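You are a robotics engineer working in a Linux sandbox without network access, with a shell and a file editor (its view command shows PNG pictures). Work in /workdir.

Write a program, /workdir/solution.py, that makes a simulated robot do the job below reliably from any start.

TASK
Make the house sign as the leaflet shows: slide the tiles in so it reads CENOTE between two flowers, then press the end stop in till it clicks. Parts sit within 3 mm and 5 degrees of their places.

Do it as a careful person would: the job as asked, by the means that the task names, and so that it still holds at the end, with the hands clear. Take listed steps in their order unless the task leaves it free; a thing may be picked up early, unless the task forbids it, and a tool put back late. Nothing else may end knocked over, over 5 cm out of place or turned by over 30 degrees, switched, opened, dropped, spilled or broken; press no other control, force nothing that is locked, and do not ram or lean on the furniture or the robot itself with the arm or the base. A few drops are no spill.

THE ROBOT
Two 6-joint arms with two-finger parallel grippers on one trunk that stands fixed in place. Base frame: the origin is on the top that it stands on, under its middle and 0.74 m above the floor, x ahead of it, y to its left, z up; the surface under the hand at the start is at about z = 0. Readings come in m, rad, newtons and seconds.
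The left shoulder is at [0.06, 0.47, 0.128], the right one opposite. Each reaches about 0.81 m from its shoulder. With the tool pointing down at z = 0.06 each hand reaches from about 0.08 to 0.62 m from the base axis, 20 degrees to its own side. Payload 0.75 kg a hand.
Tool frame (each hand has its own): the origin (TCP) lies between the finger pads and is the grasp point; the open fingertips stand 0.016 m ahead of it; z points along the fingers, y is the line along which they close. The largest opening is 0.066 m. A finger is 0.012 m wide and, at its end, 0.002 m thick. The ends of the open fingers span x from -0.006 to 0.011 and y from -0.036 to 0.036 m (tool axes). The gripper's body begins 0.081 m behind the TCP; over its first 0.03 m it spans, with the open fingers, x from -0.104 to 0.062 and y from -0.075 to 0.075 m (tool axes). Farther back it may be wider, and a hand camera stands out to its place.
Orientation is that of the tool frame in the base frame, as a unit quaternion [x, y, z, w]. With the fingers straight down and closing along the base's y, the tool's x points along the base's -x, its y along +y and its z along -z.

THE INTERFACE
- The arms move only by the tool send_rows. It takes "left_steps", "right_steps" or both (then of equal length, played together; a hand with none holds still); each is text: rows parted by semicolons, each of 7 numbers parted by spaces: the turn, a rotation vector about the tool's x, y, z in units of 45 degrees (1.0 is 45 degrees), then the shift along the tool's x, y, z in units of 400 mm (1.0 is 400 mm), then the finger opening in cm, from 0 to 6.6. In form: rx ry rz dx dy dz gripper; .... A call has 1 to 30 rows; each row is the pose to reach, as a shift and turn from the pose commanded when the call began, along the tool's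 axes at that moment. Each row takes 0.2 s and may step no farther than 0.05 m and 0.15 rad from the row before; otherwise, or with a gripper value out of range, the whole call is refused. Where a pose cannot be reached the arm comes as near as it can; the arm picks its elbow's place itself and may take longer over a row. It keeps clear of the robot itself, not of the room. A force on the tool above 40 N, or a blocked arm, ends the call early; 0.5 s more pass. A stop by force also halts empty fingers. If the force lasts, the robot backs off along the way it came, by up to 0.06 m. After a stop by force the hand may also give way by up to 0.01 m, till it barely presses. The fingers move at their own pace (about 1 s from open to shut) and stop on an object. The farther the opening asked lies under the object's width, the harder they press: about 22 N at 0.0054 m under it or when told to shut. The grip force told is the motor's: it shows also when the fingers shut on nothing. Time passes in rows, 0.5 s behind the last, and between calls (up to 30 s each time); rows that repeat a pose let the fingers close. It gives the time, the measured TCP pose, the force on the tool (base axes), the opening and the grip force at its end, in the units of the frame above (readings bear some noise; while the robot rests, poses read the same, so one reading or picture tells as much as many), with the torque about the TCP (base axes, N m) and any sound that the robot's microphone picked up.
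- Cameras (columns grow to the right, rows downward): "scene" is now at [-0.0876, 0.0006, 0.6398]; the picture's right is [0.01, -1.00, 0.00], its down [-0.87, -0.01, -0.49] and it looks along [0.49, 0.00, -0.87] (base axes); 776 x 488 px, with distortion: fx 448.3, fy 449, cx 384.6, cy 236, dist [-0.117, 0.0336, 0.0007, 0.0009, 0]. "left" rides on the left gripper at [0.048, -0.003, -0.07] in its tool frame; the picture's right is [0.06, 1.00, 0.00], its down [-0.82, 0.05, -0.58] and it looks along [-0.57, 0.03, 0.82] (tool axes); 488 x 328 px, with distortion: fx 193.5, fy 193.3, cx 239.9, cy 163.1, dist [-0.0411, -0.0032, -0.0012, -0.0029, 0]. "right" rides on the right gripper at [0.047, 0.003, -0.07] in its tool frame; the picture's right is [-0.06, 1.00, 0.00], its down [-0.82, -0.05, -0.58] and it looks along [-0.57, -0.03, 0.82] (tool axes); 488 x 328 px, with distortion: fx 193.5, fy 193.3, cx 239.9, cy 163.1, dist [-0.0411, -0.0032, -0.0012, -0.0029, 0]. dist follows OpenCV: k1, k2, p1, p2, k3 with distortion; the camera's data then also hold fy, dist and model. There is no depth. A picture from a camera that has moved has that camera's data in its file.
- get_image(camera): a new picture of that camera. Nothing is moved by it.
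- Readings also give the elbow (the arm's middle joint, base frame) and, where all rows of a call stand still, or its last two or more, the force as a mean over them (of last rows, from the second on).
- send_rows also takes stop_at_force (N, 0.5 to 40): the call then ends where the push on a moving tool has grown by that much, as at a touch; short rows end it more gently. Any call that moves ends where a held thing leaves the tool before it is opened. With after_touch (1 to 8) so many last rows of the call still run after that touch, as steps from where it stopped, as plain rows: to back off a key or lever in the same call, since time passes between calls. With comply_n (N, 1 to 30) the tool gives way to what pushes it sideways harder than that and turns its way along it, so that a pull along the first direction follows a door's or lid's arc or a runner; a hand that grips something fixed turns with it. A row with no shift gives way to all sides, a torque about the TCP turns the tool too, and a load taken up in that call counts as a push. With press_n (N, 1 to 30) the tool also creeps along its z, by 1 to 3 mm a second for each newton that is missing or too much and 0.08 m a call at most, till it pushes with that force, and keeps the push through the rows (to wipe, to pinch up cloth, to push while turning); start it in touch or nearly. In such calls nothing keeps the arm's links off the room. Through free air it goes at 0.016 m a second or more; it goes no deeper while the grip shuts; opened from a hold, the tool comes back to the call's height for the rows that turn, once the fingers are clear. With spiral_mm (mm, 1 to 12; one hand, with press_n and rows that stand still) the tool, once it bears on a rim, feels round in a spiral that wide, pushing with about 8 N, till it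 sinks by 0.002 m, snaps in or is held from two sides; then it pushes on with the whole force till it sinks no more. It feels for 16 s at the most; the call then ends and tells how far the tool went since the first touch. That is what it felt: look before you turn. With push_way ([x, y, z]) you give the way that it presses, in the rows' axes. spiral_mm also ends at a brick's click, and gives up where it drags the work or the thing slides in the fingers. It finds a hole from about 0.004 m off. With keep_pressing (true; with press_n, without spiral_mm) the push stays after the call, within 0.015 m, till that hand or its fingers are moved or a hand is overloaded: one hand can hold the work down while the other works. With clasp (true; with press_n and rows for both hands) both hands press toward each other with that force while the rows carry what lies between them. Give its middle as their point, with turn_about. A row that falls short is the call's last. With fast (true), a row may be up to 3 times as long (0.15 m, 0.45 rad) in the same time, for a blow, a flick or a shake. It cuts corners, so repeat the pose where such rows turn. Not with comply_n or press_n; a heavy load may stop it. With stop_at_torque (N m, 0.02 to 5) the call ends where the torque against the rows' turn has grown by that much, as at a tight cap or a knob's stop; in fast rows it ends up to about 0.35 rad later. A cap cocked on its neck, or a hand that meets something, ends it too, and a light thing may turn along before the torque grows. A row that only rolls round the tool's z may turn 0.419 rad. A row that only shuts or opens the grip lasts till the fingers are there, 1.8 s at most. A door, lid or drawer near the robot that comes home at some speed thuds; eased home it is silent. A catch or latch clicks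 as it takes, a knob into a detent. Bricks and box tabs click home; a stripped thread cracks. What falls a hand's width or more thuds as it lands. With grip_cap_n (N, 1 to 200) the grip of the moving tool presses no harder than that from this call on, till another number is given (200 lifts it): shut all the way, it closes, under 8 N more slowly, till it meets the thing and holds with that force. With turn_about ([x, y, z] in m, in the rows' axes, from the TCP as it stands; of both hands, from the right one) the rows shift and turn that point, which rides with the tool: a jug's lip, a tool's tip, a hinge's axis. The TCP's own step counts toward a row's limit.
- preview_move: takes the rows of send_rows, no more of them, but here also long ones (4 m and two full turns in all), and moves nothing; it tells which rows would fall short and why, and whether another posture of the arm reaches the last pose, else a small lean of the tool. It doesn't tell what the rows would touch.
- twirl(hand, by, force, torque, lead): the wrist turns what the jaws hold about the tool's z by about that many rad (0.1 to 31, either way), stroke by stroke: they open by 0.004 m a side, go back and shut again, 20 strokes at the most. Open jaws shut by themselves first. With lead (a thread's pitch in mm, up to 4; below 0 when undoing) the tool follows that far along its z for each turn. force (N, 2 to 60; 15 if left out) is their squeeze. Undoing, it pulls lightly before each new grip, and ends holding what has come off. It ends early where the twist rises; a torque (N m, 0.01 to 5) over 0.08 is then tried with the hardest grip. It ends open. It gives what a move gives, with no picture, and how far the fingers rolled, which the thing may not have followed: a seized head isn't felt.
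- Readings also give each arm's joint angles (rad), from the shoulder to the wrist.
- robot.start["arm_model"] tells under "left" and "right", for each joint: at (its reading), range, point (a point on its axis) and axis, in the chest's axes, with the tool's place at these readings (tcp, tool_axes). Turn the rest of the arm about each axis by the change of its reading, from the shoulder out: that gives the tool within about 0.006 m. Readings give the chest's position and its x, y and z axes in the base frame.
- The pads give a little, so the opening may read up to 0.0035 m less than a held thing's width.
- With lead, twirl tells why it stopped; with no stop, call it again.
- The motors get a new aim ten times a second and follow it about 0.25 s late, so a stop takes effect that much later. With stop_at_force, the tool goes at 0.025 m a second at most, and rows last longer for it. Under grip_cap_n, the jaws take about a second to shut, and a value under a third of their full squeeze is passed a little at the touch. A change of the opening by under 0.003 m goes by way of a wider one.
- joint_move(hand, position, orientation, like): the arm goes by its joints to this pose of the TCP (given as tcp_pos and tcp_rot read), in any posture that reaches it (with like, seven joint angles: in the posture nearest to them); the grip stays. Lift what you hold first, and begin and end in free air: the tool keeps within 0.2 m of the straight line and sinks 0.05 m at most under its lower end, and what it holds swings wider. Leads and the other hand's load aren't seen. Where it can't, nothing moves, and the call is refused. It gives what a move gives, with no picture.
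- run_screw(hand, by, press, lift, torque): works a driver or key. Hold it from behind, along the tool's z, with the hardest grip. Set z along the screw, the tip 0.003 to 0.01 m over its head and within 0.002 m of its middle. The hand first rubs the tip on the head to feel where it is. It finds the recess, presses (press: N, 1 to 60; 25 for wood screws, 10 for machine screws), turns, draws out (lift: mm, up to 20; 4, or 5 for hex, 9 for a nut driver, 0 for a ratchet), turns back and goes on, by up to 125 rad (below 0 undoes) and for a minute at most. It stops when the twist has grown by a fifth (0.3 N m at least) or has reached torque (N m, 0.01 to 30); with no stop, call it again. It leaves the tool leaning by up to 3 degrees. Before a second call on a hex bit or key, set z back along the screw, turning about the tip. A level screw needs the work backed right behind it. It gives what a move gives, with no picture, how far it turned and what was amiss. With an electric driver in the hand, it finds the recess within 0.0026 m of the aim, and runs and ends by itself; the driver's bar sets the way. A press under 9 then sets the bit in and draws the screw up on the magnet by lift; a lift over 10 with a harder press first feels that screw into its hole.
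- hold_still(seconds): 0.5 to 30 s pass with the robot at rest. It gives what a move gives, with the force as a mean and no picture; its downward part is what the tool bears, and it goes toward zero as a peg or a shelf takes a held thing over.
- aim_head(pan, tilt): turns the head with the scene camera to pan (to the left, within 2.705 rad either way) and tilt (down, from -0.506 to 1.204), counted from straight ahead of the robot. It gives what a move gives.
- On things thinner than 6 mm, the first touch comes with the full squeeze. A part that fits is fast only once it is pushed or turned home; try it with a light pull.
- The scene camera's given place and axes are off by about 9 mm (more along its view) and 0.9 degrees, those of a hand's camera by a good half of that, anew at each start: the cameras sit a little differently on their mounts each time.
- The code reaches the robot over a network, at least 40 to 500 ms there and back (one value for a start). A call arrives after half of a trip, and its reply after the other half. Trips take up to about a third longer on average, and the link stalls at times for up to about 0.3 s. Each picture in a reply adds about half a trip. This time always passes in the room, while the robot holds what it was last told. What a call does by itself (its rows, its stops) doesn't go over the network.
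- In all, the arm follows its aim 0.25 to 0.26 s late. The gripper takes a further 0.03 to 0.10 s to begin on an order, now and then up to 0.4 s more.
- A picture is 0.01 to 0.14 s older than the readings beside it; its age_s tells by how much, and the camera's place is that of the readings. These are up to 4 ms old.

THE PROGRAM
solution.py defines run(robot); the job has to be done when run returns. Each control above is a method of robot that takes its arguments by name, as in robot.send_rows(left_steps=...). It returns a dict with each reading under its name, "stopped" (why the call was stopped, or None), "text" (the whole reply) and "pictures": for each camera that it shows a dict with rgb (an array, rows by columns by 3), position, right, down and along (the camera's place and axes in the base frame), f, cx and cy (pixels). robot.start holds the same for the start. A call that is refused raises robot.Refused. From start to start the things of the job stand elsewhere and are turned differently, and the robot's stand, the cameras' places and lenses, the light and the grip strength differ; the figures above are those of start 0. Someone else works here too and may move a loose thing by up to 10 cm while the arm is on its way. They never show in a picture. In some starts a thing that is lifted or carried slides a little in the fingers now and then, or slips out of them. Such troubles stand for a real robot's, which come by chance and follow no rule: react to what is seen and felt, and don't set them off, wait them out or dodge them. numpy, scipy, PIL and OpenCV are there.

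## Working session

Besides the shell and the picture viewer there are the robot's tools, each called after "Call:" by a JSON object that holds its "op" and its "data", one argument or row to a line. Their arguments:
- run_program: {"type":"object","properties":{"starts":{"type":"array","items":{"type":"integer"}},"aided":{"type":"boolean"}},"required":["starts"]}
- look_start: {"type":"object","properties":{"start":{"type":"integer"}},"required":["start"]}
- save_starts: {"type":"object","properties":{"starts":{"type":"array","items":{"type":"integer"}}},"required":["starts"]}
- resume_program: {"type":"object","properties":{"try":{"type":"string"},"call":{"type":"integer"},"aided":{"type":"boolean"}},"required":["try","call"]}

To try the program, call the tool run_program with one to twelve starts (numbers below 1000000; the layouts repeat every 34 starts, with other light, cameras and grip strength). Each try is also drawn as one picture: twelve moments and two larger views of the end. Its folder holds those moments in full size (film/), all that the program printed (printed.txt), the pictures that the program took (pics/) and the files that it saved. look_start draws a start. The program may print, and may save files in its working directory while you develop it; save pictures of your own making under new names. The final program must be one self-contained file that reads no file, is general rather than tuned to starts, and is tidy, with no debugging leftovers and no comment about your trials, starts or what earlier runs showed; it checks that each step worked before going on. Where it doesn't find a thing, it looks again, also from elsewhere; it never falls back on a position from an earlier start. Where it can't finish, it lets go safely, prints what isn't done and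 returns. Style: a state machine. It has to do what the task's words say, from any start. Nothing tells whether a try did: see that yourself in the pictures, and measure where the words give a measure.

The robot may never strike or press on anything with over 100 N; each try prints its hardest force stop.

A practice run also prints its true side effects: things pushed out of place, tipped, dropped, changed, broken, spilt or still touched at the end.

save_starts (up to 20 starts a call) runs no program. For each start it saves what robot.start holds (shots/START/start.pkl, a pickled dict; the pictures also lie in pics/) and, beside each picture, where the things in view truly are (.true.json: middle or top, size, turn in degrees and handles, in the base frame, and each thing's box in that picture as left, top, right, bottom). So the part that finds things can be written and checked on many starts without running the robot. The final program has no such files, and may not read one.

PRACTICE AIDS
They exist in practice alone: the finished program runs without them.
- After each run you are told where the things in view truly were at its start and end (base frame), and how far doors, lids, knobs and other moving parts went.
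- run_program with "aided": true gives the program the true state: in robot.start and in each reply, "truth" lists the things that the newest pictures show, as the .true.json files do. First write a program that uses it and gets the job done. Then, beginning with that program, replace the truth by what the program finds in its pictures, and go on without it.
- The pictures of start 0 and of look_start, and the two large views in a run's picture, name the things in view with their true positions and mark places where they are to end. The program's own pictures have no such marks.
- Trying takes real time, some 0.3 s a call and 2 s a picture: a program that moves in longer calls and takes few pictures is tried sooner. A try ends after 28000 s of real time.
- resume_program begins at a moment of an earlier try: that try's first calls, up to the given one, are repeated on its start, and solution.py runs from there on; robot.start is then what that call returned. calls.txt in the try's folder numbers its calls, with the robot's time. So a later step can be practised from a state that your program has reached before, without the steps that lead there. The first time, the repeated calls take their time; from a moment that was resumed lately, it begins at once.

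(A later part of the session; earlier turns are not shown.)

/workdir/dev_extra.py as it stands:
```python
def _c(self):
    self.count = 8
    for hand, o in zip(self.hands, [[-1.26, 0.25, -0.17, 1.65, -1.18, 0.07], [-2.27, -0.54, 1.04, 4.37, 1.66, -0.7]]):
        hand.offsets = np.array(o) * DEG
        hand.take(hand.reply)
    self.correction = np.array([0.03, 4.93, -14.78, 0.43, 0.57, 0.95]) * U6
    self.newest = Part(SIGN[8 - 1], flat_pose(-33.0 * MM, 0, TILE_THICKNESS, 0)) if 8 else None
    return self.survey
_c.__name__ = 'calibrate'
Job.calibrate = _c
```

```bash
cd /workdir && : > dev_extra.py && ./final.sh && cat final.sh && wc solution.py && grep -n "DEV\|note(\|pickle\|open(" solution.py; python3 -m pyflakes solution.py 2>&1 | head; awk 'length>140' solution.py | wc -l; cat src/p2_edges.py src/p25_fingers.py src/p3_tiles.py | grep -v "# DEV"
```

```text
 1955 12382 97687 solution.py
#!/bin/bash
cd /workdir; python - <<'P'
import glob,re
text=''
for f in sorted(glob.glob('src/p[0-9]*.py'),key=lambda f:f.split('_')[0]):
    text+=''.join(l for l in open(f) if '# DEV' not in l).strip('\n')+'\n\n\n'
open('solution.py','w').write(text.rstrip('\n')+'\n')
P
python -c "import solution"; wc solution.py
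 1955 12382 97687 solution.py
python3.13: No module named pyflakes
0

# ---------------------------------------------------------------- fitting outlines to pictures

def edge_samples(segments, spacing):
    """Points along segments, with the way that each segment runs."""
    points, ways = [], []
    for a, b in np.asarray(segments, float):
        length = np.linalg.norm(b - a)
        count = max(4, int(length / spacing))
        points.append(a + (b - a) * ((np.arange(count) + 0.5) / count)[:, None])
        ways.append(np.tile((b - a) / length, (count, 1)))
    return np.concatenate(points), np.concatenate(ways)


def seek_edges(view, image, points, ways, reach):
    """Looks across an outline for the rise of the image from its left side to its right; in colour, for any change.

    Gives each point's normal in the picture, the edge's offset along it and the rise per pixel (-1 if out of view).
    """
    pixels = view.project(points)
    along = view.project(points + 0.5 * MM * ways) - pixels
    along /= np.linalg.norm(along, axis=1)[:, None] + 1e-9
    normals = np.c_[-along[:, 1], along[:, 0]]
    offsets = np.arange(-reach - 2, reach + 2.01, 0.5)
    grid = (pixels[:, None] + offsets[None, :, None] * normals[:, None]).astype(np.float32)
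    profile = sum(cv2.remap(image, grid + np.float32(side * along[:, None]), None, cv2.INTER_LINEAR)
                  for side in (-1.5, 0, 1.5)) / 3
    clear = ndimage.minimum_filter1d(cv2.remap(view.clear, grid, None, cv2.INTER_LINEAR), 7, axis=1) > 0.99
    rise = 2 * ndimage.gaussian_filter1d(profile, 1.4, axis=1, order=1, mode="nearest")
    rise = clear * (np.linalg.norm(rise, axis=2) if image.ndim == 3 else rise)
    best = (rise * np.exp(-0.5 * (offsets / (reach + 1)) ** 2))[:, 1:-1].argmax(1) + 1
    rows = np.arange(len(points))
    for _ in range(2):
        best = np.clip(best + (rise[rows, best + 1] > rise[rows, best]) - (rise[rows, best - 1] > rise[rows, best]),
                       1, len(offsets) - 2)
    before, peak, after = (rise[rows, best + k] for k in (-1, 0, 1))
    offset = offsets[best] + 0.25 * (before - after) / np.minimum(before - 2 * peak + after, -1e-6)
    good = (peak >= np.maximum(before, after)) & clear[rows, best - 1] & clear[rows, best + 1]
    return normals, good * offset, np.where(clear[:, len(offsets) // 2], good * np.maximum(peak, 0), -1)


def edge_slopes(view, thing, local, normals):
    """How far points of a thing move across their edges, in pixels, for each small step of its pose."""
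    now = view.project(apply(thing, local))
    return np.stack([((view.project(apply(nudged(thing, step), local)) - now) * normals).sum(1) / 1e-5
                     for step in np.eye(6) * 1e-5], 1)


def robust_step(slopes, offsets, weights, scale, stiffness, pull):
    """The step that best explains the offsets (pixels) while a prior pulls toward its guess."""
    step = np.zeros(slopes.shape[1])
    for width in (3 * scale, 1.5 * scale, scale, scale):
        weight = weights / (1 + ((offsets - slopes @ step) / width) ** 2) ** 2 / scale ** 2
        step = np.linalg.solve((slopes.T * weight) @ slopes + stiffness, (slopes.T * weight) @ offsets + stiffness @ pull)
    return step


def fit_outline(view, guess, outline, images, spread, reaches):
    """Aligns a thing's edges with the picture, held near the guess by the spread of its six freedoms.

    outline(eye) lists the edges seen from a place as (start, end, name of an image that rises across them).
    Gives the pose and, for each image, how many points of its edges are in view and the share of those that fit.
    """
    thing, stiffness = guess, np.diag(1 / np.array(spread) ** 2)
    for reach in reaches:
        edges = outline(apply(inverse(thing), view.pose[:3, 3]))
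        rows, shares = [], {}
        for name, image in images.items():
            points, ways = edge_samples([edge[:2] for edge in edges if edge[2] == name], 2.5 * MM)
            normals, offsets, rises = seek_edges(view, image, apply(thing, points), ways @ thing[:3, :3].T, reach)
            weights = np.clip(rises, 0, 1) ** 2
            rows.append((edge_slopes(view, thing, points, normals), offsets, weights))
            count = np.sum(rises >= 0)
            shares[name] = count, np.sum((np.abs(offsets) < 1.2) & (weights > 0.2)) / max(count, 1)
        slopes, offsets, weights = (np.concatenate(part) for part in zip(*rows))
        thing = nudged(thing, robust_step(slopes, offsets, 0.25 * weights, max(0.5, reach / 4), stiffness,
                                          step_between(thing, guess)))
    return thing, shares


def best_match(points, image, shape, yaws):
    """The level pose at which a pattern of weights, shape(x, y), gathers most from a top-down map."""
    cell = points[1, 0, 0] - points[0, 0, 0]
    steps = np.arange(-int(0.27 / cell), int(0.27 / cell) + 1) * cell
    dx, dy = np.meshgrid(steps, steps, indexing="ij")
    best = -np.inf, None
    for yaw in yaws:
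        weights = shape(dx * np.cos(yaw) + dy * np.sin(yaw), dy * np.cos(yaw) - dx * np.sin(yaw))
        score = cv2.filter2D(image.astype(np.float32), -1, weights.astype(np.float32), borderType=cv2.BORDER_CONSTANT)
        at = np.unravel_index(score.argmax(), score.shape)
        if score[at] > best[0]:
            best = score[at], flat_pose(*points[at], yaw)
    return best


def contrast(inside, around):
    ring = around & ~inside
    return inside / inside.sum() - ring / ring.sum()

# ---------------------------------------------------------------- the fingers in a hand's camera

# Corners of one finger's outline in tool axes, y counted from its pad: tip (two), knuckle, root.
TIP_NEAR, TIP_FAR = np.array([8.73, 0.61, 15.25]) * MM, np.array([-0.98, 0.12, 14.15]) * MM
KNUCKLE, ROOT = np.array([18.8, 23.4, -35.9]) * MM, np.array([-26.5, 7.3, -56.0]) * MM
TIP, TIP_WIDTH = np.array([3.9, 0, 14.0]) * MM, 12 * MM


def finger_outline(opening):
    """Sample points and their ways; the finger lies to the right of each, as seen in the picture."""
    parts = []
    for a, b, first, last, count in ((TIP_NEAR, KNUCKLE, 0.04, 0.7, 22), (TIP_FAR, TIP_NEAR, 0.2, 0.8, 4),
                                     (ROOT, TIP_FAR, 0.05, 0.97, 25)):
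        points = a + (b - a) * np.linspace(first, last, count)[:, None] + (0, opening / 2, 0)
        ways = np.tile((b - a) / np.linalg.norm(b - a), (count, 1))
        parts += [(points, ways), (points * (1, -1, 1), ways * (-1, 1, -1))]
    return [np.concatenate(part) for part in zip(*parts)]


def fit_fingers(views, openings):
    """Where the fingers are against their reading, for views whose poses are in tool axes.

    Gives that pose and the share of the outline that was found on it.
    """
    outlines = [finger_outline(opening) for opening in openings]
    images = [-np.sqrt(view.rgb.max(2)) for view in views]
    steps = np.arange(-16, 16.1, 2) * MM
    shifts = np.stack(np.meshgrid(steps, steps[3:-3], steps), -1).reshape(-1, 1, 3)
    score = 0
    for view, image, (points, ways) in zip(views, images, outlines):
        normals = seek_edges(view, image, points, ways, 1)[0]
        pixels, smooth = view.project(points + shifts), blurred(image, 1.5)
        inner, outer = (cv2.remap(smooth, np.float32(pixels + side * normals), None, cv2.INTER_LINEAR,
                                  borderMode=cv2.BORDER_REPLICATE) for side in (4, -4))
        score = score + np.clip(inner - outer, -1.5, 1.5).mean(1)
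    fingers = pose(shifts[np.argmax(score), 0])
    stiffness = np.diag(1 / np.r_[[5 * MM] * 3, [0.3 * DEG] * 3] ** 2)
    for reach in (9, 6, 4, 2, 2):
        rows = []
        for view, image, (points, ways) in zip(views, images, outlines):
            normals, offsets, rises = seek_edges(view, image, apply(fingers, points), ways @ fingers[:3, :3].T, reach)
            rows.append((edge_slopes(view, fingers, points, normals), offsets, np.clip(rises / 0.35, 0, 1) ** 2))
        slopes, offsets, weights = (np.concatenate(part) for part in zip(*rows))
        fingers = nudged(fingers, robust_step(slopes, offsets, 0.15 * weights, max(0.5, reach / 4), stiffness,
                                              step_between(fingers, np.eye(4))))
    return fingers, np.mean((np.abs(offsets) < 0.8) & (weights > 0.3))


def hide(view, corners, margin):
    """Marks what lies behind a body with these corners as not in plain view."""
    outline = cv2.convexHull(np.round(view.project(corners)).astype(np.int32))
    cv2.fillPoly(view.clear, [outline], 0)
    cv2.polylines(view.clear, [outline], True, 0, 2 * margin + 1)


def hide_fingers(view, tool, opening):
    height, width = view.clear.shape
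    corners = np.array([TIP_NEAR + 0.72 * (KNUCKLE - TIP_NEAR), TIP_NEAR, TIP_FAR, ROOT]) + (0, opening / 2, 0)
    for side in (1, -1):
        pixels = view.project(apply(tool, corners * (1, side, 1)))
        border = width / 2 * (1 + 1.2 * side)
        rest = [(pixels[-1, 0], 1.2 * height), (border, 1.2 * height), (border, pixels[0, 1] - 12)]
        outline = np.round(np.vstack([pixels, rest])).astype(np.int32)
        cv2.fillPoly(view.clear, [outline], 0)
        cv2.polylines(view.clear, [outline], True, 0, 5)


# ---------------------------------------------------------------- tiles
# A tile's pose is that of its painted face: x to the reader's right, y to the letter's top.

TILE_WIDTH, TILE_LENGTH, TILE_THICKNESS = 48 * MM, 95 * MM, 8 * MM
RACK_FACE = 20 * MM
SIGN = "*CENOTE*"
SAME_UPSIDE_DOWN = "*NO"
WHITE, INK_BLUE, WOOD = (235, 235, 230), (35, 60, 150), (85, 68, 55)
GROUND_AND_INK = {"*": ((220, 220, 220), INK_BLUE), "C": ((40, 75, 175), WHITE), "E": ((215, 165, 20), (30, 40, 100)),
                  "N": ((40, 112, 65), WHITE), "O": ((218, 92, 25), WHITE), "T": ((162, 30, 42), WHITE)}
FACE_CELL = 0.25


def oval(first, last):
    angles = np.linspace(first, last, 41) * DEG
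    return list(zip(11.9 * np.cos(angles), 22.85 * np.sin(angles)))


STROKES = {"C": [oval(44.3, 315.7)], "O": [oval(0, 360)],
           "E": [[(11.7, 22), (-9.5, 22), (-9.5, -22), (11.7, -22)], [(-9.5, 0), (7.7, 0)]],
           "N": [[(-11.1, -22.9), (-11.1, 22.9), (11.1, -22.9), (11.1, 22.9)]],
           "T": [[(-13.5, 21.8), (13.5, 21.8)], [(0, 21.8), (0, -23)]]}


@functools.cache
def tile_face(kind):
    """How much ink lies on each cell of the face (rows along y)."""
    x, y = np.meshgrid(np.arange(-24, 24.01, FACE_CELL), np.arange(-47.5, 47.51, FACE_CELL))

    def inside(distance):
        return np.clip(0.5 - distance / FACE_CELL, 0, 1)

    def rosette(x, y, petals, root, widest, tip, half):
        angle, radius = wrapped(np.arctan2(y, x), 2 * np.pi / petals), np.hypot(x, y)
        u, v = radius * np.cos(angle), np.abs(radius * np.sin(angle))
        return inside(np.maximum((v * (widest - root) - half * (u - root)) / np.hypot(half, widest - root),
                                 (v * (tip - widest) + half * (u - tip)) / np.hypot(half, tip - widest)))

    small = (6, 0, 4.2, 4.85, 1.0)
    ink = sum(rosette(x - across, np.abs(y) - 36.1, *small) for across in (-15.36, 0, 15.36))
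    if kind == "*":
        ink += rosette(x, y, 10, 4.3, 15.9, 19.9, 3.7) + 0.7 * rosette(x, np.abs(y) - 25.1, *small)
        return (ink + 0.5 * inside(np.hypot(x, y) - 3)).astype(np.float32)
    distance = np.full(x.shape, np.inf)
    for stroke in STROKES[kind]:
        for (a, b), (c, d) in zip(stroke, stroke[1:]):
            along = np.clip(((x - a) * (c - a) + (y - b) * (d - b)) / ((c - a) ** 2 + (d - b) ** 2), 0, 1)
            distance = np.minimum(distance, np.hypot(x - a - along * (c - a), y - b - along * (d - b)))
    return (ink + inside(distance - 3.15)).astype(np.float32)


def ink_at(kind, x, y, blur):
    cells = np.stack([x / MM + 24, y / MM + 47.5], -1) / FACE_CELL
    return cv2.remap(blurred(tile_face(kind), blur / MM / FACE_CELL), cells.astype(np.float32), None, cv2.INTER_LINEAR)


def fit_tile(view, kind, guess, tilt_spread=10 * DEG, height_spread=20 * MM):
    """Aligns the drawn face with the picture. Gives the pose, the likeness (to 1) and the share in view."""
    ground, ink = np.array(GROUND_AND_INK[kind], np.float32)
    channel = (ink - ground) / np.abs(ink - ground).sum() + np.sign((ink - ground).sum()) / 3
    fit = align_face(view, channel, kind, guess, tilt_spread, height_spread)
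    if fit[1] > 0.88 or kind == "*":
        return fit
    # Glare spoils the brightness sooner than the hue.
    return max(fit, align_face(view, channel - channel.mean(), kind, guess, tilt_spread, height_spread), key=lambda fit: fit[1])


def align_face(view, channel, kind, guess, tilt_spread, height_spread):
    pixel = view.pixel_size(guess[:3, 3])
    image = blurred(view.rgb @ channel.astype(np.float32), 0.5)
    stiffness = np.array([0, 0, 1 / height_spread, 1 / tilt_spread, 1 / tilt_spread, 0]) ** 2 + 1
    tile, likeness, share = guess, 0.0, 0.0
    for blur in (3 * MM, 1.6 * MM, 0.7 * MM):
        cell = max(0.6 * blur, min(0.8 * pixel, 1.2 * MM), 0.6 * MM)
        rim = min(1.2 * MM + pixel, 3 * MM)
        x, y = np.meshgrid(np.arange(rim - TILE_WIDTH / 2, TILE_WIDTH / 2 - rim, cell),
                           np.arange(rim - TILE_LENGTH / 2, TILE_LENGTH / 2 - rim, cell))
        points = np.stack([x, y, 0 * x], -1)
        drawn = ink_at(kind, x, y, 0.9 * pixel)
        for _ in range(7):
            seen, clear = view.sample(apply(tile, points), image)
            share = clear.mean()
            if share < 0.3:
                return tile, 0.0, share
            seen, wanted = (blurred_within(a, clear, blur / cell) for a in (seen, drawn))
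            slope_y, slope_x = (s[clear] for s in np.gradient(wanted, cell))
            seen, wanted, p = seen[clear], wanted[clear], points[clear]
            u, v = p[:, 0] / TILE_WIDTH, p[:, 1] / TILE_LENGTH
            shading = np.c_[np.ones_like(u), u, v, u * v, v * v, wanted, wanted * u, wanted * v]
            light = np.linalg.lstsq(shading, seen, rcond=None)[0]
            rest = seen - shading @ light
            plain = seen - shading[:, :5] @ np.linalg.lstsq(shading[:, :5], seen, rcond=None)[0]
            likeness = np.sqrt(max(0, 1 - rest.var() / (plain.var() + 1e-9))) * (light[5] > 0)
            sight = p - apply(inverse(tile), view.pose[:3, 3])
            slope = np.c_[slope_x, slope_y, -(slope_x * sight[:, 0] + slope_y * sight[:, 1]) / sight[:, 2]]
            slope *= -(light[5] + light[6] * u + light[7] * v)[:, None]
            design = np.c_[slope, np.cross(p, slope), shading]
            noise = rest.std() + 1e-3
            weight = 1 / (1 + (rest / (2 * noise)) ** 2) / noise ** 2 * cell ** 2 / (12 * (blur ** 2 + pixel ** 2))
            normal, drive = (design.T * weight) @ design + 1e-9 * np.eye(14), (design.T * weight) @ rest
            normal[:6, :6] += np.diag(stiffness)
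            drive[:6] += stiffness * step_between(tile, guess)
            step = np.linalg.solve(normal, drive)[:6]
            size = np.linalg.norm(step[:3]) + 0.04 * np.linalg.norm(step[3:])
            tile = nudged(tile, step * min(1, 12 * MM / (size + 1e-9)))
            if size < 0.08 * blur:
                break
    return tile, likeness, share


def tile_corners(margin=0.0, depth=0.0):
    return np.array([(x * (TILE_WIDTH / 2 + margin), y * (TILE_LENGTH / 2 + margin), -depth)
                     for x, y in ((-1, -1), (1, -1), (1, 1), (-1, 1))])


def tile_candidates(view, kinds, area, height, count):
    """Likely poses of each kind of tile, by matching its colours in a top-down map."""
    cell = 3 * MM
    points, colours, clear = view.top_down(area, height, cell)
    if clear.sum() < 100:
        return {kind: [] for kind in kinds}
    colours = np.where(clear[..., None], colours, np.median(colours[clear], 0)).astype(np.float32)
    squares = (colours ** 2).sum(-1)
    dx, dy = np.meshgrid(*[np.arange(-20, 21) * cell] * 2, indexing="ij")
    best = {kind: np.zeros(clear.shape + (2,)) for kind in kinds}
    padded = cv2.copyMakeBorder(colours, 20, 20, 20, 20, cv2.BORDER_REPLICATE)
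    for yaw in np.arange(-180, 0, 10) * DEG:
        x, y = dx * np.cos(yaw) + dy * np.sin(yaw), dy * np.cos(yaw) - dx * np.sin(yaw)
        outside = np.maximum(np.abs(x) - TILE_WIDTH / 2, np.abs(y) - TILE_LENGTH / 2)
        window = (outside < 4 * MM).astype(np.float32)
        face = np.clip(0.5 - outside / cell, 0, 1)[..., None]
        spread = cv2.filter2D(squares, -1, window) - (cv2.filter2D(colours, -1, window) ** 2).sum(-1) / window.sum()
        spread = np.sqrt(np.maximum(spread, 0) + 15 ** 2 * window.sum())
        for kind in kinds:
            ground, ink = np.array(GROUND_AND_INK[kind])
            for way in (1,) if kind in SAME_UPSIDE_DOWN else (1, -1):
                drawn = ground + (ink - ground) * ink_at(kind, way * x, way * y, 2.2 * MM)[..., None]
                drawn = face * drawn + (1 - face) * WOOD
                drawn = (drawn - drawn[window > 0].mean(0)) * window[..., None]
                drawn = (drawn / np.linalg.norm(drawn)).astype(np.float32)
                score = cv2.matchTemplate(padded, drawn, cv2.TM_CCORR) / spread
                better = score > best[kind][..., 0]
                best[kind][better, 0], best[kind][better, 1] = score[better], yaw + (way < 0) * np.pi
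    return {kind: [flat_pose(*points[k], best[kind][k][1]) for k in peaks(best[kind][..., 0], count, 9)
                   if best[kind][k][0] > 0.3] for kind in kinds}


def find_tiles(view, kinds, area, height=18 * MM, count=6):
    """The tiles of those kinds in view, as (kind, pose, likeness), the surest first."""
    fits = []
    for kind, guesses in tile_candidates(view, kinds, area, height, count).items():
        for guess in guesses:
            tries = [guess @ spin(x=along * DEG) @ spin(y=across * DEG) for along, across in ((0, 0), (14, 0), (-14, 0), (0, 30), (0, -30))]
            if kind not in SAME_UPSIDE_DOWN:
                tries += [t @ spin(z=np.pi) for t in tries]
            best = None
            for start in tries:
                fit = fit_tile(view, kind, start, height_spread=5 * MM)
                if best is None or fit[1] > best[1]:
                    best = fit
                if best[1] > 0.9:
                    break
            if best[1] > 0.72 and best[2] > 0.6 and tilt_of(best[0]) < 45 * DEG and gap(best[0], guess) < 25 * MM:
                fits.append((kind, best[0], best[1]))
    found = []
    for kind, tile, likeness in sorted(fits, key=lambda fit: -fit[2]):
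        if all(gap(tile, other) > 25 * MM for _, other, _ in found) and sum(k == kind for k, _, _ in found) < SIGN.count(kind):
            found.append((kind, tile, likeness))
    return found
```

```bash
cd /workdir && cp solution.py final_v4.py && rm -rf src_bak_034 && cp -r src src_bak_034 && md5sum solution.py
```

```text
80675058f647f50e013b1fca3b804c95  solution.py
```

Call:
{"op": "run_program", "data": {
  "starts": [34714,35735,36756,37777,38798,39819,40840,41861,42882,43903,44924,45945]
}}

```text
start 34714: the program ran to its end; ended at 718 s after 335 calls; force stops 0; side effects: none; picture: runs/035_start34714/film.png
truly, at the start (base frame, m): iron sign frame middle [0.22, 0.114, 0.01], turned -102.0 degrees; flower tile middle [0.41, -0.121, 0.016], turned -85.0 degrees; letter tile middle [0.405, 0.12, 0.016], turned -90.0 degrees; letter tile middle [0.404, -0.271, 0.016], turned 97.0 degrees; letter tile middle [0.405, 0.283, 0.016], turned -85.0 degrees; letter tile middle [0.405, -0.04, 0.016], turned -90.0 degrees; letter tile middle [0.41, 0.201, 0.016], turned 91.0 degrees; letter tile middle [0.406, 0.033, 0.016], turned -85.0 degrees; flower tile middle [0.428, -0.194, 0.015], turned -90.0 degrees; end stop middle [0.25, -0.33, 0.017], turned -90.0 degrees; leaflet middle [0.612, -0.042, 0.133], turned -96.0 degrees
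truly, at the end (base frame, m): iron sign frame middle [0.22, 0.115, 0.01], turned -102.0 degrees; flower tile middle [0.251, 0.311, 0.014], turned -102.0 degrees; letter tile middle [0.241, 0.264, 0.014], turned -102.0 degrees; letter tile middle [0.189, 0.03, 0.014], turned -102.0 degrees; letter tile middle [0.22, 0.17, 0.014], turned -102.0 degrees; letter tile middle [0.21, 0.123, 0.014], turned -102.0 degrees; letter tile middle [0.199, 0.076, 0.014], turned -102.0 degrees; letter tile middle [0.23, 0.217, 0.014], turned -102.0 degrees; flower tile middle [0.179, -0.017, 0.014], turned -102.0 degrees; end stop middle [0.172, -0.05, 0.015], turned -103.0 degrees
Done: the sign reads CENOTE between two flowers and the end stop has clicked home.

start 35735: the program ran to its end; ended at 675 s after 378 calls; force stops 0; side effects: none; picture: runs/035_start35735/film.png
truly, at the start (base frame, m): iron sign frame middle [0.203, -0.025, 0.01], turned -74.0 degrees; flower tile middle [0.399, -0.12, 0.016], turned -90.0 degrees; letter tile middle [0.409, 0.126, 0.016], turned -93.0 degrees; letter tile middle [0.401, -0.266, 0.016], turned 89.0 degrees; letter tile middle [0.385, 0.338, 0.013], turned -94.0 degrees; letter tile middle [0.405, -0.04, 0.016], turned -90.0 degrees; letter tile middle [0.408, 0.206, 0.016], turned 94.0 degrees; letter tile middle [0.405, 0.035, 0.016], turned -96.0 degrees; flower tile middle [0.401, -0.194, 0.016], turned -89.0 degrees; end stop middle [0.25, -0.33, 0.017], turned -90.0 degrees; leaflet middle [0.635, -0.007, 0.133], turned -93.0 degrees
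truly, at the end (base frame, m): iron sign frame middle [0.203, -0.025, 0.01], turned -74.0 degrees; flower tile middle [0.231, -0.161, 0.014], turned -74.0 degrees; letter tile middle [0.149, 0.115, 0.014], turned -74.0 degrees; letter tile middle [0.163, 0.069, 0.014], turned -74.0 degrees; letter tile middle [0.176, 0.023, 0.014], turned -74.0 degrees; letter tile middle [0.19, -0.023, 0.014], turned -74.0 degrees; letter tile middle [0.204, -0.069, 0.014], turned -74.0 degrees; letter tile middle [0.217, -0.115, 0.014], turned -74.0 degrees; flower tile middle [0.136, 0.161, 0.014], turned -74.0 degrees; end stop middle [0.239, -0.193, 0.015], turned -73.0 degrees
Done: the sign reads CENOTE between two flowers and the end stop has clicked home.

start 36756: the program ran to its end; ended at 1030 s after 489 calls; force stops 0; side effects: none; picture: runs/035_start36756/film.png
truly, at the start (base frame, m): iron sign frame middle [0.202, -0.064, 0.01], turned 97.0 degrees; flower tile middle [0.418, -0.167, 0.016], turned -91.0 degrees; letter tile middle [0.457, 0.064, 0.016], turned -90.0 degrees; letter tile middle [0.432, -0.316, 0.015], turned 88.0 degrees; letter tile middle [0.322, 0.252, 0.004], turned -61.0 degrees; letter tile middle [0.393, -0.099, 0.012], turned -86.0 degrees; letter tile middle [0.455, 0.15, 0.016], turned 90.0 degrees; letter tile middle [0.463, -0.007, 0.016], turned -90.0 degrees; flower tile middle [0.452, -0.238, 0.016], turned -92.0 degrees; end stop middle [0.3, -0.38, 0.017], turned -90.0 degrees; leaflet middle [0.636, -0.144, 0.133], turned -89.0 degrees
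truly, at the end (base frame, m): iron sign frame middle [0.202, -0.064, 0.01], turned 97.0 degrees; flower tile middle [0.198, 0.075, 0.014], turned 97.0 degrees; letter tile middle [0.234, -0.211, 0.014], turned 97.0 degrees; letter tile middle [0.204, 0.027, 0.014], turned 97.0 degrees; letter tile middle [0.222, -0.116, 0.014], turned 97.0 degrees; letter tile middle [0.216, -0.068, 0.014], turned 97.0 degrees; letter tile middle [0.21, -0.02, 0.014], turned 97.0 degrees; letter tile middle [0.228, -0.163, 0.014], turned 97.0 degrees; flower tile middle [0.24, -0.259, 0.014], turned 97.0 degrees; end stop middle [0.193, 0.108, 0.015], turned 98.0 degrees
pass_tile: stopped in row 11 (right hand): the held thing left the tool; the commanded pose is now the measured one
pass_tile: stopped in row 10 (right hand): the held thing left the tool; the commanded pose is now the measured one
Done: the sign reads CENOTE between two flowers and the end stop has clicked home.

start 37777: the program ran to its end; ended at 835 s after 401 calls; force stops 0; side effects: none; picture: runs/035_start37777/film.png
truly, at the start (base frame, m): iron sign frame middle [0.195, 0.04, 0.01], turned 73.0 degrees; flower tile middle [0.405, -0.12, 0.016], turned -90.0 degrees; letter tile middle [0.411, 0.136, 0.016], turned -90.0 degrees; letter tile middle [0.402, -0.28, 0.016], turned 83.0 degrees; letter tile middle [0.405, 0.28, 0.016], turned -90.0 degrees; letter tile middle [0.399, -0.035, 0.016], turned -92.0 degrees; letter tile middle [0.405, 0.2, 0.016], turned 90.0 degrees; letter tile middle [0.403, 0.053, 0.016], turned -84.0 degrees; flower tile middle [0.403, -0.191, 0.016], turned -99.0 degrees; end stop middle [0.25, -0.33, 0.017], turned -90.0 degrees;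 leaflet middle [0.6, 0.028, 0.133], turned -85.0 degrees
truly, at the end (base frame, m): iron sign frame middle [0.195, 0.04, 0.01], turned 72.0 degrees; flower tile middle [0.146, -0.153, 0.014], turned 72.0 degrees; letter tile middle [0.161, -0.107, 0.014], turned 72.0 degrees; letter tile middle [0.234, 0.122, 0.014], turned 73.0 degrees; letter tile middle [0.191, -0.016, 0.014], turned 73.0 degrees; letter tile middle [0.205, 0.03, 0.014], turned 73.0 degrees; letter tile middle [0.22, 0.076, 0.014], turned 73.0 degrees; letter tile middle [0.176, -0.061, 0.014], turned 72.0 degrees; flower tile middle [0.249, 0.168, 0.014], turned 73.0 degrees; end stop middle [0.258, 0.199, 0.015], turned -108.0 degrees
Done: the sign reads CENOTE between two flowers and the end stop has clicked home.

start 38798: the program ran to its end; ended at 665 s after 343 calls; force stops 0; side effects: none; picture: runs/035_start38798/film.png
truly, at the start (base frame, m): iron sign frame middle [0.209, -0.076, 0.01], turned -101.0 degrees; flower tile middle [0.399, -0.215, 0.016], turned -88.0 degrees; letter tile middle [0.404, 0.036, 0.016], turned -89.0 degrees; letter tile middle [0.405, -0.38, 0.016], turned 96.0 degrees; letter tile middle [0.399, 0.235, 0.014], turned -91.0 degrees; letter tile middle [0.4, -0.139, 0.016], turned -95.0 degrees; letter tile middle [0.406, 0.137, 0.016], turned 81.0 degrees; letter tile middle [0.404, -0.056, 0.016], turned -90.0 degrees; flower tile middle [0.399, -0.29, 0.016], turned -94.0 degrees; end stop middle [0.323, -0.415, 0.013], turned -7.0 degrees; leaflet middle [0.598, -0.01, 0.133], turned -88.0 degrees
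truly, at the end (base frame, m): iron sign frame middle [0.209, -0.076, 0.01], turned -101.0 degrees; flower tile middle [0.171, -0.209, 0.014], turned -101.0 degrees; letter tile middle [0.225, 0.074, 0.014], turned -101.0 degrees; letter tile middle [0.179, -0.161, 0.014], turned -101.0 degrees; letter tile middle [0.207, -0.02, 0.014], turned -101.0 degrees; letter tile middle [0.198, -0.067, 0.014], turned -101.0 degrees; letter tile middle [0.189, -0.114, 0.014], turned -101.0 degrees; letter tile middle [0.216, 0.027, 0.014], turned -101.0 degrees; flower tile middle [0.234, 0.121, 0.014], turned -101.0 degrees; end stop middle [0.164, -0.241, 0.015], turned -101.0 degrees
Done: the sign reads CENOTE between two flowers and the end stop has clicked home.

start 39819: the program ran to its end; ended at 682 s after 369 calls; force stops 0; side effects: none; picture: runs/035_start39819/film.png
truly, at the start (base frame, m): iron sign frame middle [0.18, -0.007, 0.01], turned -102.0 degrees; flower tile middle [0.355, -0.117, 0.016], turned -90.0 degrees; letter tile middle [0.356, 0.134, 0.016], turned -89.0 degrees; letter tile middle [0.35, -0.312, 0.016], turned 92.0 degrees; letter tile middle [0.355, 0.28, 0.016], turned -90.0 degrees; letter tile middle [0.355, -0.04, 0.016], turned -90.0 degrees; letter tile middle [0.355, 0.2, 0.016], turned 90.0 degrees; letter tile middle [0.355, 0.04, 0.016], turned -90.0 degrees; flower tile middle [0.36, -0.24, 0.016], turned -90.0 degrees; end stop middle [0.265, -0.326, 0.013], turned 30.0 degrees; leaflet middle [0.532, 0.081, 0.133], turned -85.0 degrees
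truly, at the end (base frame, m): iron sign frame middle [0.18, -0.004, 0.01], turned -102.0 degrees; flower tile middle [0.139, -0.137, 0.014], turned -102.0 degrees; letter tile middle [0.2, 0.145, 0.014], turned -102.0 degrees; letter tile middle [0.189, 0.098, 0.014], turned -102.0 degrees; letter tile middle [0.179, 0.051, 0.014], turned -102.0 degrees; letter tile middle [0.169, 0.004, 0.014], turned -102.0 degrees; letter tile middle [0.159, -0.043, 0.014], turned -102.0 degrees; letter tile middle [0.149, -0.09, 0.014], turned -102.0 degrees; flower tile middle [0.209, 0.192, 0.014], turned -102.0 degrees; end stop middle [0.132, -0.169, 0.015], turned -102.0 degrees
Done: the sign reads CENOTE between two flowers and the end stop has clicked home.

start 40840: the program ran to its end; ended at 1251 s after 595 calls; force stops 1, the hardest at 42 N; side effects: none; picture: runs/035_start40840/film.png
truly, at the start (base frame, m): iron sign frame middle [0.22, -0.093, 0.01], turned -104.0 degrees; flower tile middle [0.408, -0.169, 0.016], turned -94.0 degrees; letter tile middle [0.405, 0.07, 0.016], turned -90.0 degrees; letter tile middle [0.405, -0.33, 0.016], turned 90.0 degrees; letter tile middle [0.273, 0.237, 0.004], turned -84.0 degrees; letter tile middle [0.41, -0.088, 0.016], turned -92.0 degrees; letter tile middle [0.407, 0.136, 0.016], turned 91.0 degrees; letter tile middle [0.405, -0.01, 0.016], turned -90.0 degrees; flower tile middle [0.405, -0.25, 0.016], turned -90.0 degrees; end stop middle [0.25, -0.38, 0.017], turned -90.0 degrees; leaflet middle [0.586, -0.02, 0.133], turned -92.0 degrees
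truly, at the end (base frame, m): iron sign frame middle [0.22, -0.092, 0.01], turned -104.0 degrees; flower tile middle [0.174, -0.223, 0.014], turned -104.0 degrees; letter tile middle [0.245, 0.056, 0.014], turned -104.0 degrees; letter tile middle [0.233, 0.01, 0.014], turned -104.0 degrees; letter tile middle [0.221, -0.037, 0.014], turned -104.0 degrees; letter tile middle [0.209, -0.083, 0.014], turned -104.0 degrees; letter tile middle [0.197, -0.13, 0.014], turned -104.0 degrees; letter tile middle [0.185, -0.176, 0.014], turned -104.0 degrees; flower tile middle [0.256, 0.103, 0.014], turned -104.0 degrees; end stop middle [0.166, -0.255, 0.015], turned 76.0 degrees
lay_tile: stopped in row 12 (right hand): the held thing left the tool; the commanded pose is now the measured one
pass_tile: stopped in row 10 (left hand): the held thing left the tool; the commanded pose is now the measured one
lay_tile: stopped in row 14 (right hand): the held thing left the tool; the commanded pose is now the measured one
check_stop: the end stop does not stand at its slot
rest_stop: stopped in row 9 (right hand): the held thing left the tool; the commanded pose is now the measured one
Done: the sign reads CENOTE between two flowers and the end stop has clicked home.

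start 41861: the program ran to its end; ended at 766 s after 371 calls; force stops 0; side effects: none; picture: runs/035_start41861/film.png
truly, at the start (base frame, m): iron sign frame middle [0.21, -0.043, 0.01], turned -76.0 degrees; flower tile middle [0.456, -0.158, 0.016], turned -89.0 degrees; letter tile middle [0.458, 0.072, 0.016], turned -90.0 degrees; letter tile middle [0.455, -0.33, 0.016], turned 90.0 degrees; letter tile middle [0.455, 0.215, 0.016], turned -88.0 degrees; letter tile middle [0.458, -0.082, 0.016], turned -86.0 degrees; letter tile middle [0.455, 0.15, 0.016], turned 90.0 degrees; letter tile middle [0.45, -0.003, 0.016], turned -91.0 degrees; flower tile middle [0.455, -0.25, 0.016], turned -90.0 degrees; end stop middle [0.37, -0.387, 0.013], turned 20.0 degrees; leaflet middle [0.684, -0.015, 0.133], turned -89.0 degrees
truly, at the end (base frame, m): iron sign frame middle [0.21, -0.043, 0.01], turned -76.0 degrees; flower tile middle [0.233, -0.179, 0.014], turned -76.0 degrees; letter tile middle [0.161, 0.099, 0.014], turned -76.0 degrees; letter tile middle [0.173, 0.053, 0.014], turned -76.0 degrees; letter tile middle [0.185, 0.007, 0.014], turned -76.0 degrees; letter tile middle [0.197, -0.04, 0.014], turned -76.0 degrees; letter tile middle [0.209, -0.086, 0.014], turned -76.0 degrees; letter tile middle [0.221, -0.133, 0.014], turned -76.0 degrees; flower tile middle [0.149, 0.146, 0.014], turned -76.0 degrees; end stop middle [0.241, -0.212, 0.015], turned 105.0 degrees
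Done: the sign reads CENOTE between two flowers and the end stop has clicked home.

start 42882: the program ran to its end; ended at 775 s after 411 calls; force stops 0; side effects: none; picture: runs/035_start42882/film.png
truly, at the start (base frame, m): iron sign frame middle [0.181, 0.012, 0.01], turned 79.0 degrees; flower tile middle [0.461, -0.077, 0.012], turned -86.0 degrees; letter tile middle [0.401, 0.184, 0.016], turned -90.0 degrees; letter tile middle [0.409, -0.225, 0.016], turned 98.0 degrees; letter tile middle [0.324, 0.387, 0.01], turned -93.0 degrees; letter tile middle [0.409, 0.011, 0.016], turned -86.0 degrees; letter tile middle [0.412, 0.273, 0.016], turned 90.0 degrees; letter tile middle [0.4, 0.089, 0.016], turned -85.0 degrees; flower tile middle [0.445, -0.148, 0.015], turned -87.0 degrees; end stop middle [0.302, -0.27, 0.015], turned -76.0 degrees; leaflet middle [0.639, -0.026, 0.133], turned -88.0 degrees
truly, at the end (base frame, m): iron sign frame middle [0.181, 0.012, 0.01], turned 79.0 degrees; flower tile middle [0.221, 0.145, 0.014], turned 79.0 degrees; letter tile middle [0.164, -0.137, 0.014], turned 79.0 degrees; letter tile middle [0.212, 0.098, 0.014], turned 79.0 degrees; letter tile middle [0.183, -0.043, 0.014], turned 79.0 degrees; letter tile middle [0.193, 0.004, 0.014], turned 79.0 degrees; letter tile middle [0.202, 0.051, 0.014], turned 79.0 degrees; letter tile middle [0.174, -0.09, 0.014], turned 79.0 degrees; flower tile middle [0.154, -0.184, 0.014], turned 79.0 degrees; end stop middle [0.227, 0.177, 0.015], turned 79.0 degrees
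lay_tile: stopped in row 18 (left hand): the held thing left the tool; the commanded pose is now the measured one
Done: the sign reads CENOTE between two flowers and the end stop has clicked home.

start 43903: the program ran to its end; ended at 674 s after 351 calls; force stops 0; side effects: none; picture: runs/035_start43903/film.png
truly, at the start (base frame, m): iron sign frame middle [0.211, -0.066, 0.01], turned -91.0 degrees; flower tile middle [0.358, -0.23, 0.016], turned -97.0 degrees; letter tile middle [0.357, 0.014, 0.016], turned -96.0 degrees; letter tile middle [0.355, -0.38, 0.016], turned 90.0 degrees; letter tile middle [0.352, 0.188, 0.016], turned -78.0 degrees; letter tile middle [0.349, -0.128, 0.016], turned -88.0 degrees; letter tile middle [0.355, 0.104, 0.016], turned 83.0 degrees; letter tile middle [0.361, -0.057, 0.016], turned -90.0 degrees; flower tile middle [0.352, -0.31, 0.016], turned -93.0 degrees; end stop middle [0.195, -0.362, 0.013], turned 162.0 degrees; leaflet middle [0.556, -0.099, 0.133], turned -85.0 degrees
truly, at the end (base frame, m): iron sign frame middle [0.212, -0.065, 0.01], turned -91.0 degrees; flower tile middle [0.198, -0.203, 0.014], turned -91.0 degrees; letter tile middle [0.201, 0.085, 0.014], turned -91.0 degrees; letter tile middle [0.199, -0.155, 0.014], turned -91.0 degrees; letter tile middle [0.2, -0.011, 0.014], turned -91.0 degrees; letter tile middle [0.199, -0.059, 0.014], turned -91.0 degrees; letter tile middle [0.199, -0.107, 0.014], turned -91.0 degrees; letter tile middle [0.201, 0.037, 0.014], turned -91.0 degrees; flower tile middle [0.201, 0.133, 0.014], turned -91.0 degrees; end stop middle [0.197, -0.236, 0.015], turned 89.0 degrees
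lay_tile: the tile does not lie flat in the mouth
Done: the sign reads CENOTE between two flowers and the end stop has clicked home.

start 44924: the program ran to its end; ended at 894 s after 443 calls; force stops 0; side effects: none; picture: runs/035_start44924/film.png
truly, at the start (base frame, m): iron sign frame middle [0.224, -0.091, 0.01], turned 64.0 degrees; flower tile middle [0.458, -0.174, 0.016], turned -96.0 degrees; letter tile middle [0.447, 0.057, 0.016], turned -88.0 degrees; letter tile middle [0.455, -0.337, 0.016], turned 86.0 degrees; letter tile middle [0.449, 0.239, 0.016], turned -88.0 degrees; letter tile middle [0.447, -0.077, 0.016], turned -90.0 degrees; letter tile middle [0.459, 0.167, 0.016], turned 94.0 degrees; letter tile middle [0.455, -0.01, 0.016], turned -90.0 degrees; flower tile middle [0.458, -0.266, 0.016], turned -92.0 degrees; end stop middle [0.355, -0.391, 0.007], turned 158.0 degrees; leaflet middle [0.667, -0.031, 0.133], turned -97.0 degrees
truly, at the end (base frame, m): iron sign frame middle [0.224, -0.091, 0.01], turned 64.0 degrees; flower tile middle [0.296, 0.028, 0.014], turned 64.0 degrees; letter tile middle [0.17, -0.231, 0.014], turned 64.0 degrees; letter tile middle [0.274, -0.015, 0.014], turned 64.0 degrees; letter tile middle [0.212, -0.145, 0.014], turned 64.0 degrees; letter tile middle [0.232, -0.101, 0.014], turned 64.0 degrees; letter tile middle [0.254, -0.058, 0.014], turned 64.0 degrees; letter tile middle [0.19, -0.188, 0.014], turned 64.0 degrees; flower tile middle [0.149, -0.274, 0.014], turned 64.0 degrees; end stop middle [0.31, 0.057, 0.015], turned 64.0 degrees
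Done: the sign reads CENOTE between two flowers and the end stop has clicked home.

start 45945: the program ran to its end; ended at 809 s after 419 calls; force stops 0; side effects: none; picture: runs/035_start45945/film.png
truly, at the start (base frame, m): iron sign frame middle [0.24, -0.122, 0.01], turned -96.0 degrees; flower tile middle [0.4, -0.226, 0.016], turned -86.0 degrees; letter tile middle [0.404, 0.028, 0.016], turned -93.0 degrees; letter tile middle [0.401, -0.377, 0.016], turned 89.0 degrees; letter tile middle [0.287, 0.269, 0.004], turned -69.0 degrees; letter tile middle [0.399, -0.14, 0.016], turned -90.0 degrees; letter tile middle [0.32, 0.164, 0.004], turned 92.0 degrees; letter tile middle [0.409, -0.048, 0.016], turned -89.0 degrees; flower tile middle [0.408, -0.298, 0.016], turned -96.0 degrees; end stop middle [0.303, -0.483, 0.013], turned -38.0 degrees; leaflet middle [0.605, -0.209, 0.133], turned -95.0 degrees
truly, at the end (base frame, m): iron sign frame middle [0.24, -0.122, 0.01], turned -96.0 degrees; flower tile middle [0.249, 0.077, 0.014], turned -96.0 degrees; letter tile middle [0.244, 0.029, 0.014], turned -96.0 degrees; letter tile middle [0.219, -0.21, 0.014], turned -96.0 degrees; letter tile middle [0.234, -0.066, 0.014], turned -96.0 degrees; letter tile middle [0.229, -0.114, 0.014], turned -96.0 degrees; letter tile middle [0.224, -0.162, 0.014], turned -96.0 degrees; letter tile middle [0.239, -0.019, 0.014], turned -96.0 degrees; flower tile middle [0.213, -0.257, 0.014], turned -96.0 degrees; end stop middle [0.209, -0.29, 0.015], turned -96.0 degrees
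lay_tile: stopped in row 16 (right hand): the held thing left the tool; the commanded pose is now the measured one
lay_tile: stopped in row 9 (right hand): the held thing left the tool; the commanded pose is now the measured one
Done: the sign reads CENOTE between two flowers and the end stop has clicked home.
```

```bash
cd /workdir && ls runs/035_start40840 runs/035_start40840/film | tr '\n' ' '; cat > endm.py <<'EOF'
import sys,glob,cv2,numpy as np
ims=[]
for d in sorted(glob.glob('runs/'+sys.argv[1]+'_*')):
    f=cv2.imread(d+'/film.png'); im=f[600:1000,0:640].copy()
    last=sorted(glob.glob(d+'/film/*'))
    im=cv2.imread([p for p in last if p.endswith(('.png','.jpg'))][11]); im=im[130:400,130:660]
    im=cv2.resize(im,(530,270)); cv2.putText(im,d[14:],(4,18),cv2.FONT_HERSHEY_SIMPLEX,0.6,(0,255,255),2); ims.append(im)
while len(ims)%3: ims.append(ims[0]*0)
cv2.imwrite('v/m.png',np.vstack([np.hstack(ims[i:i+3]) for i in range(0,len(ims),3)]))
EOF
python3 endm.py 035
```

```text
runs/035_start40840: calls.txt film film.png pics printed.txt solution.py  runs/035_start40840/film: 00_0s.png 01_45s.png 02_130s.png 03_185s.png 04_258s.png 05_359s.png 06_532s.png 07_723s.png 08_859s.png 09_953s.png 10_1119s.png 11_1251s.png 
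```

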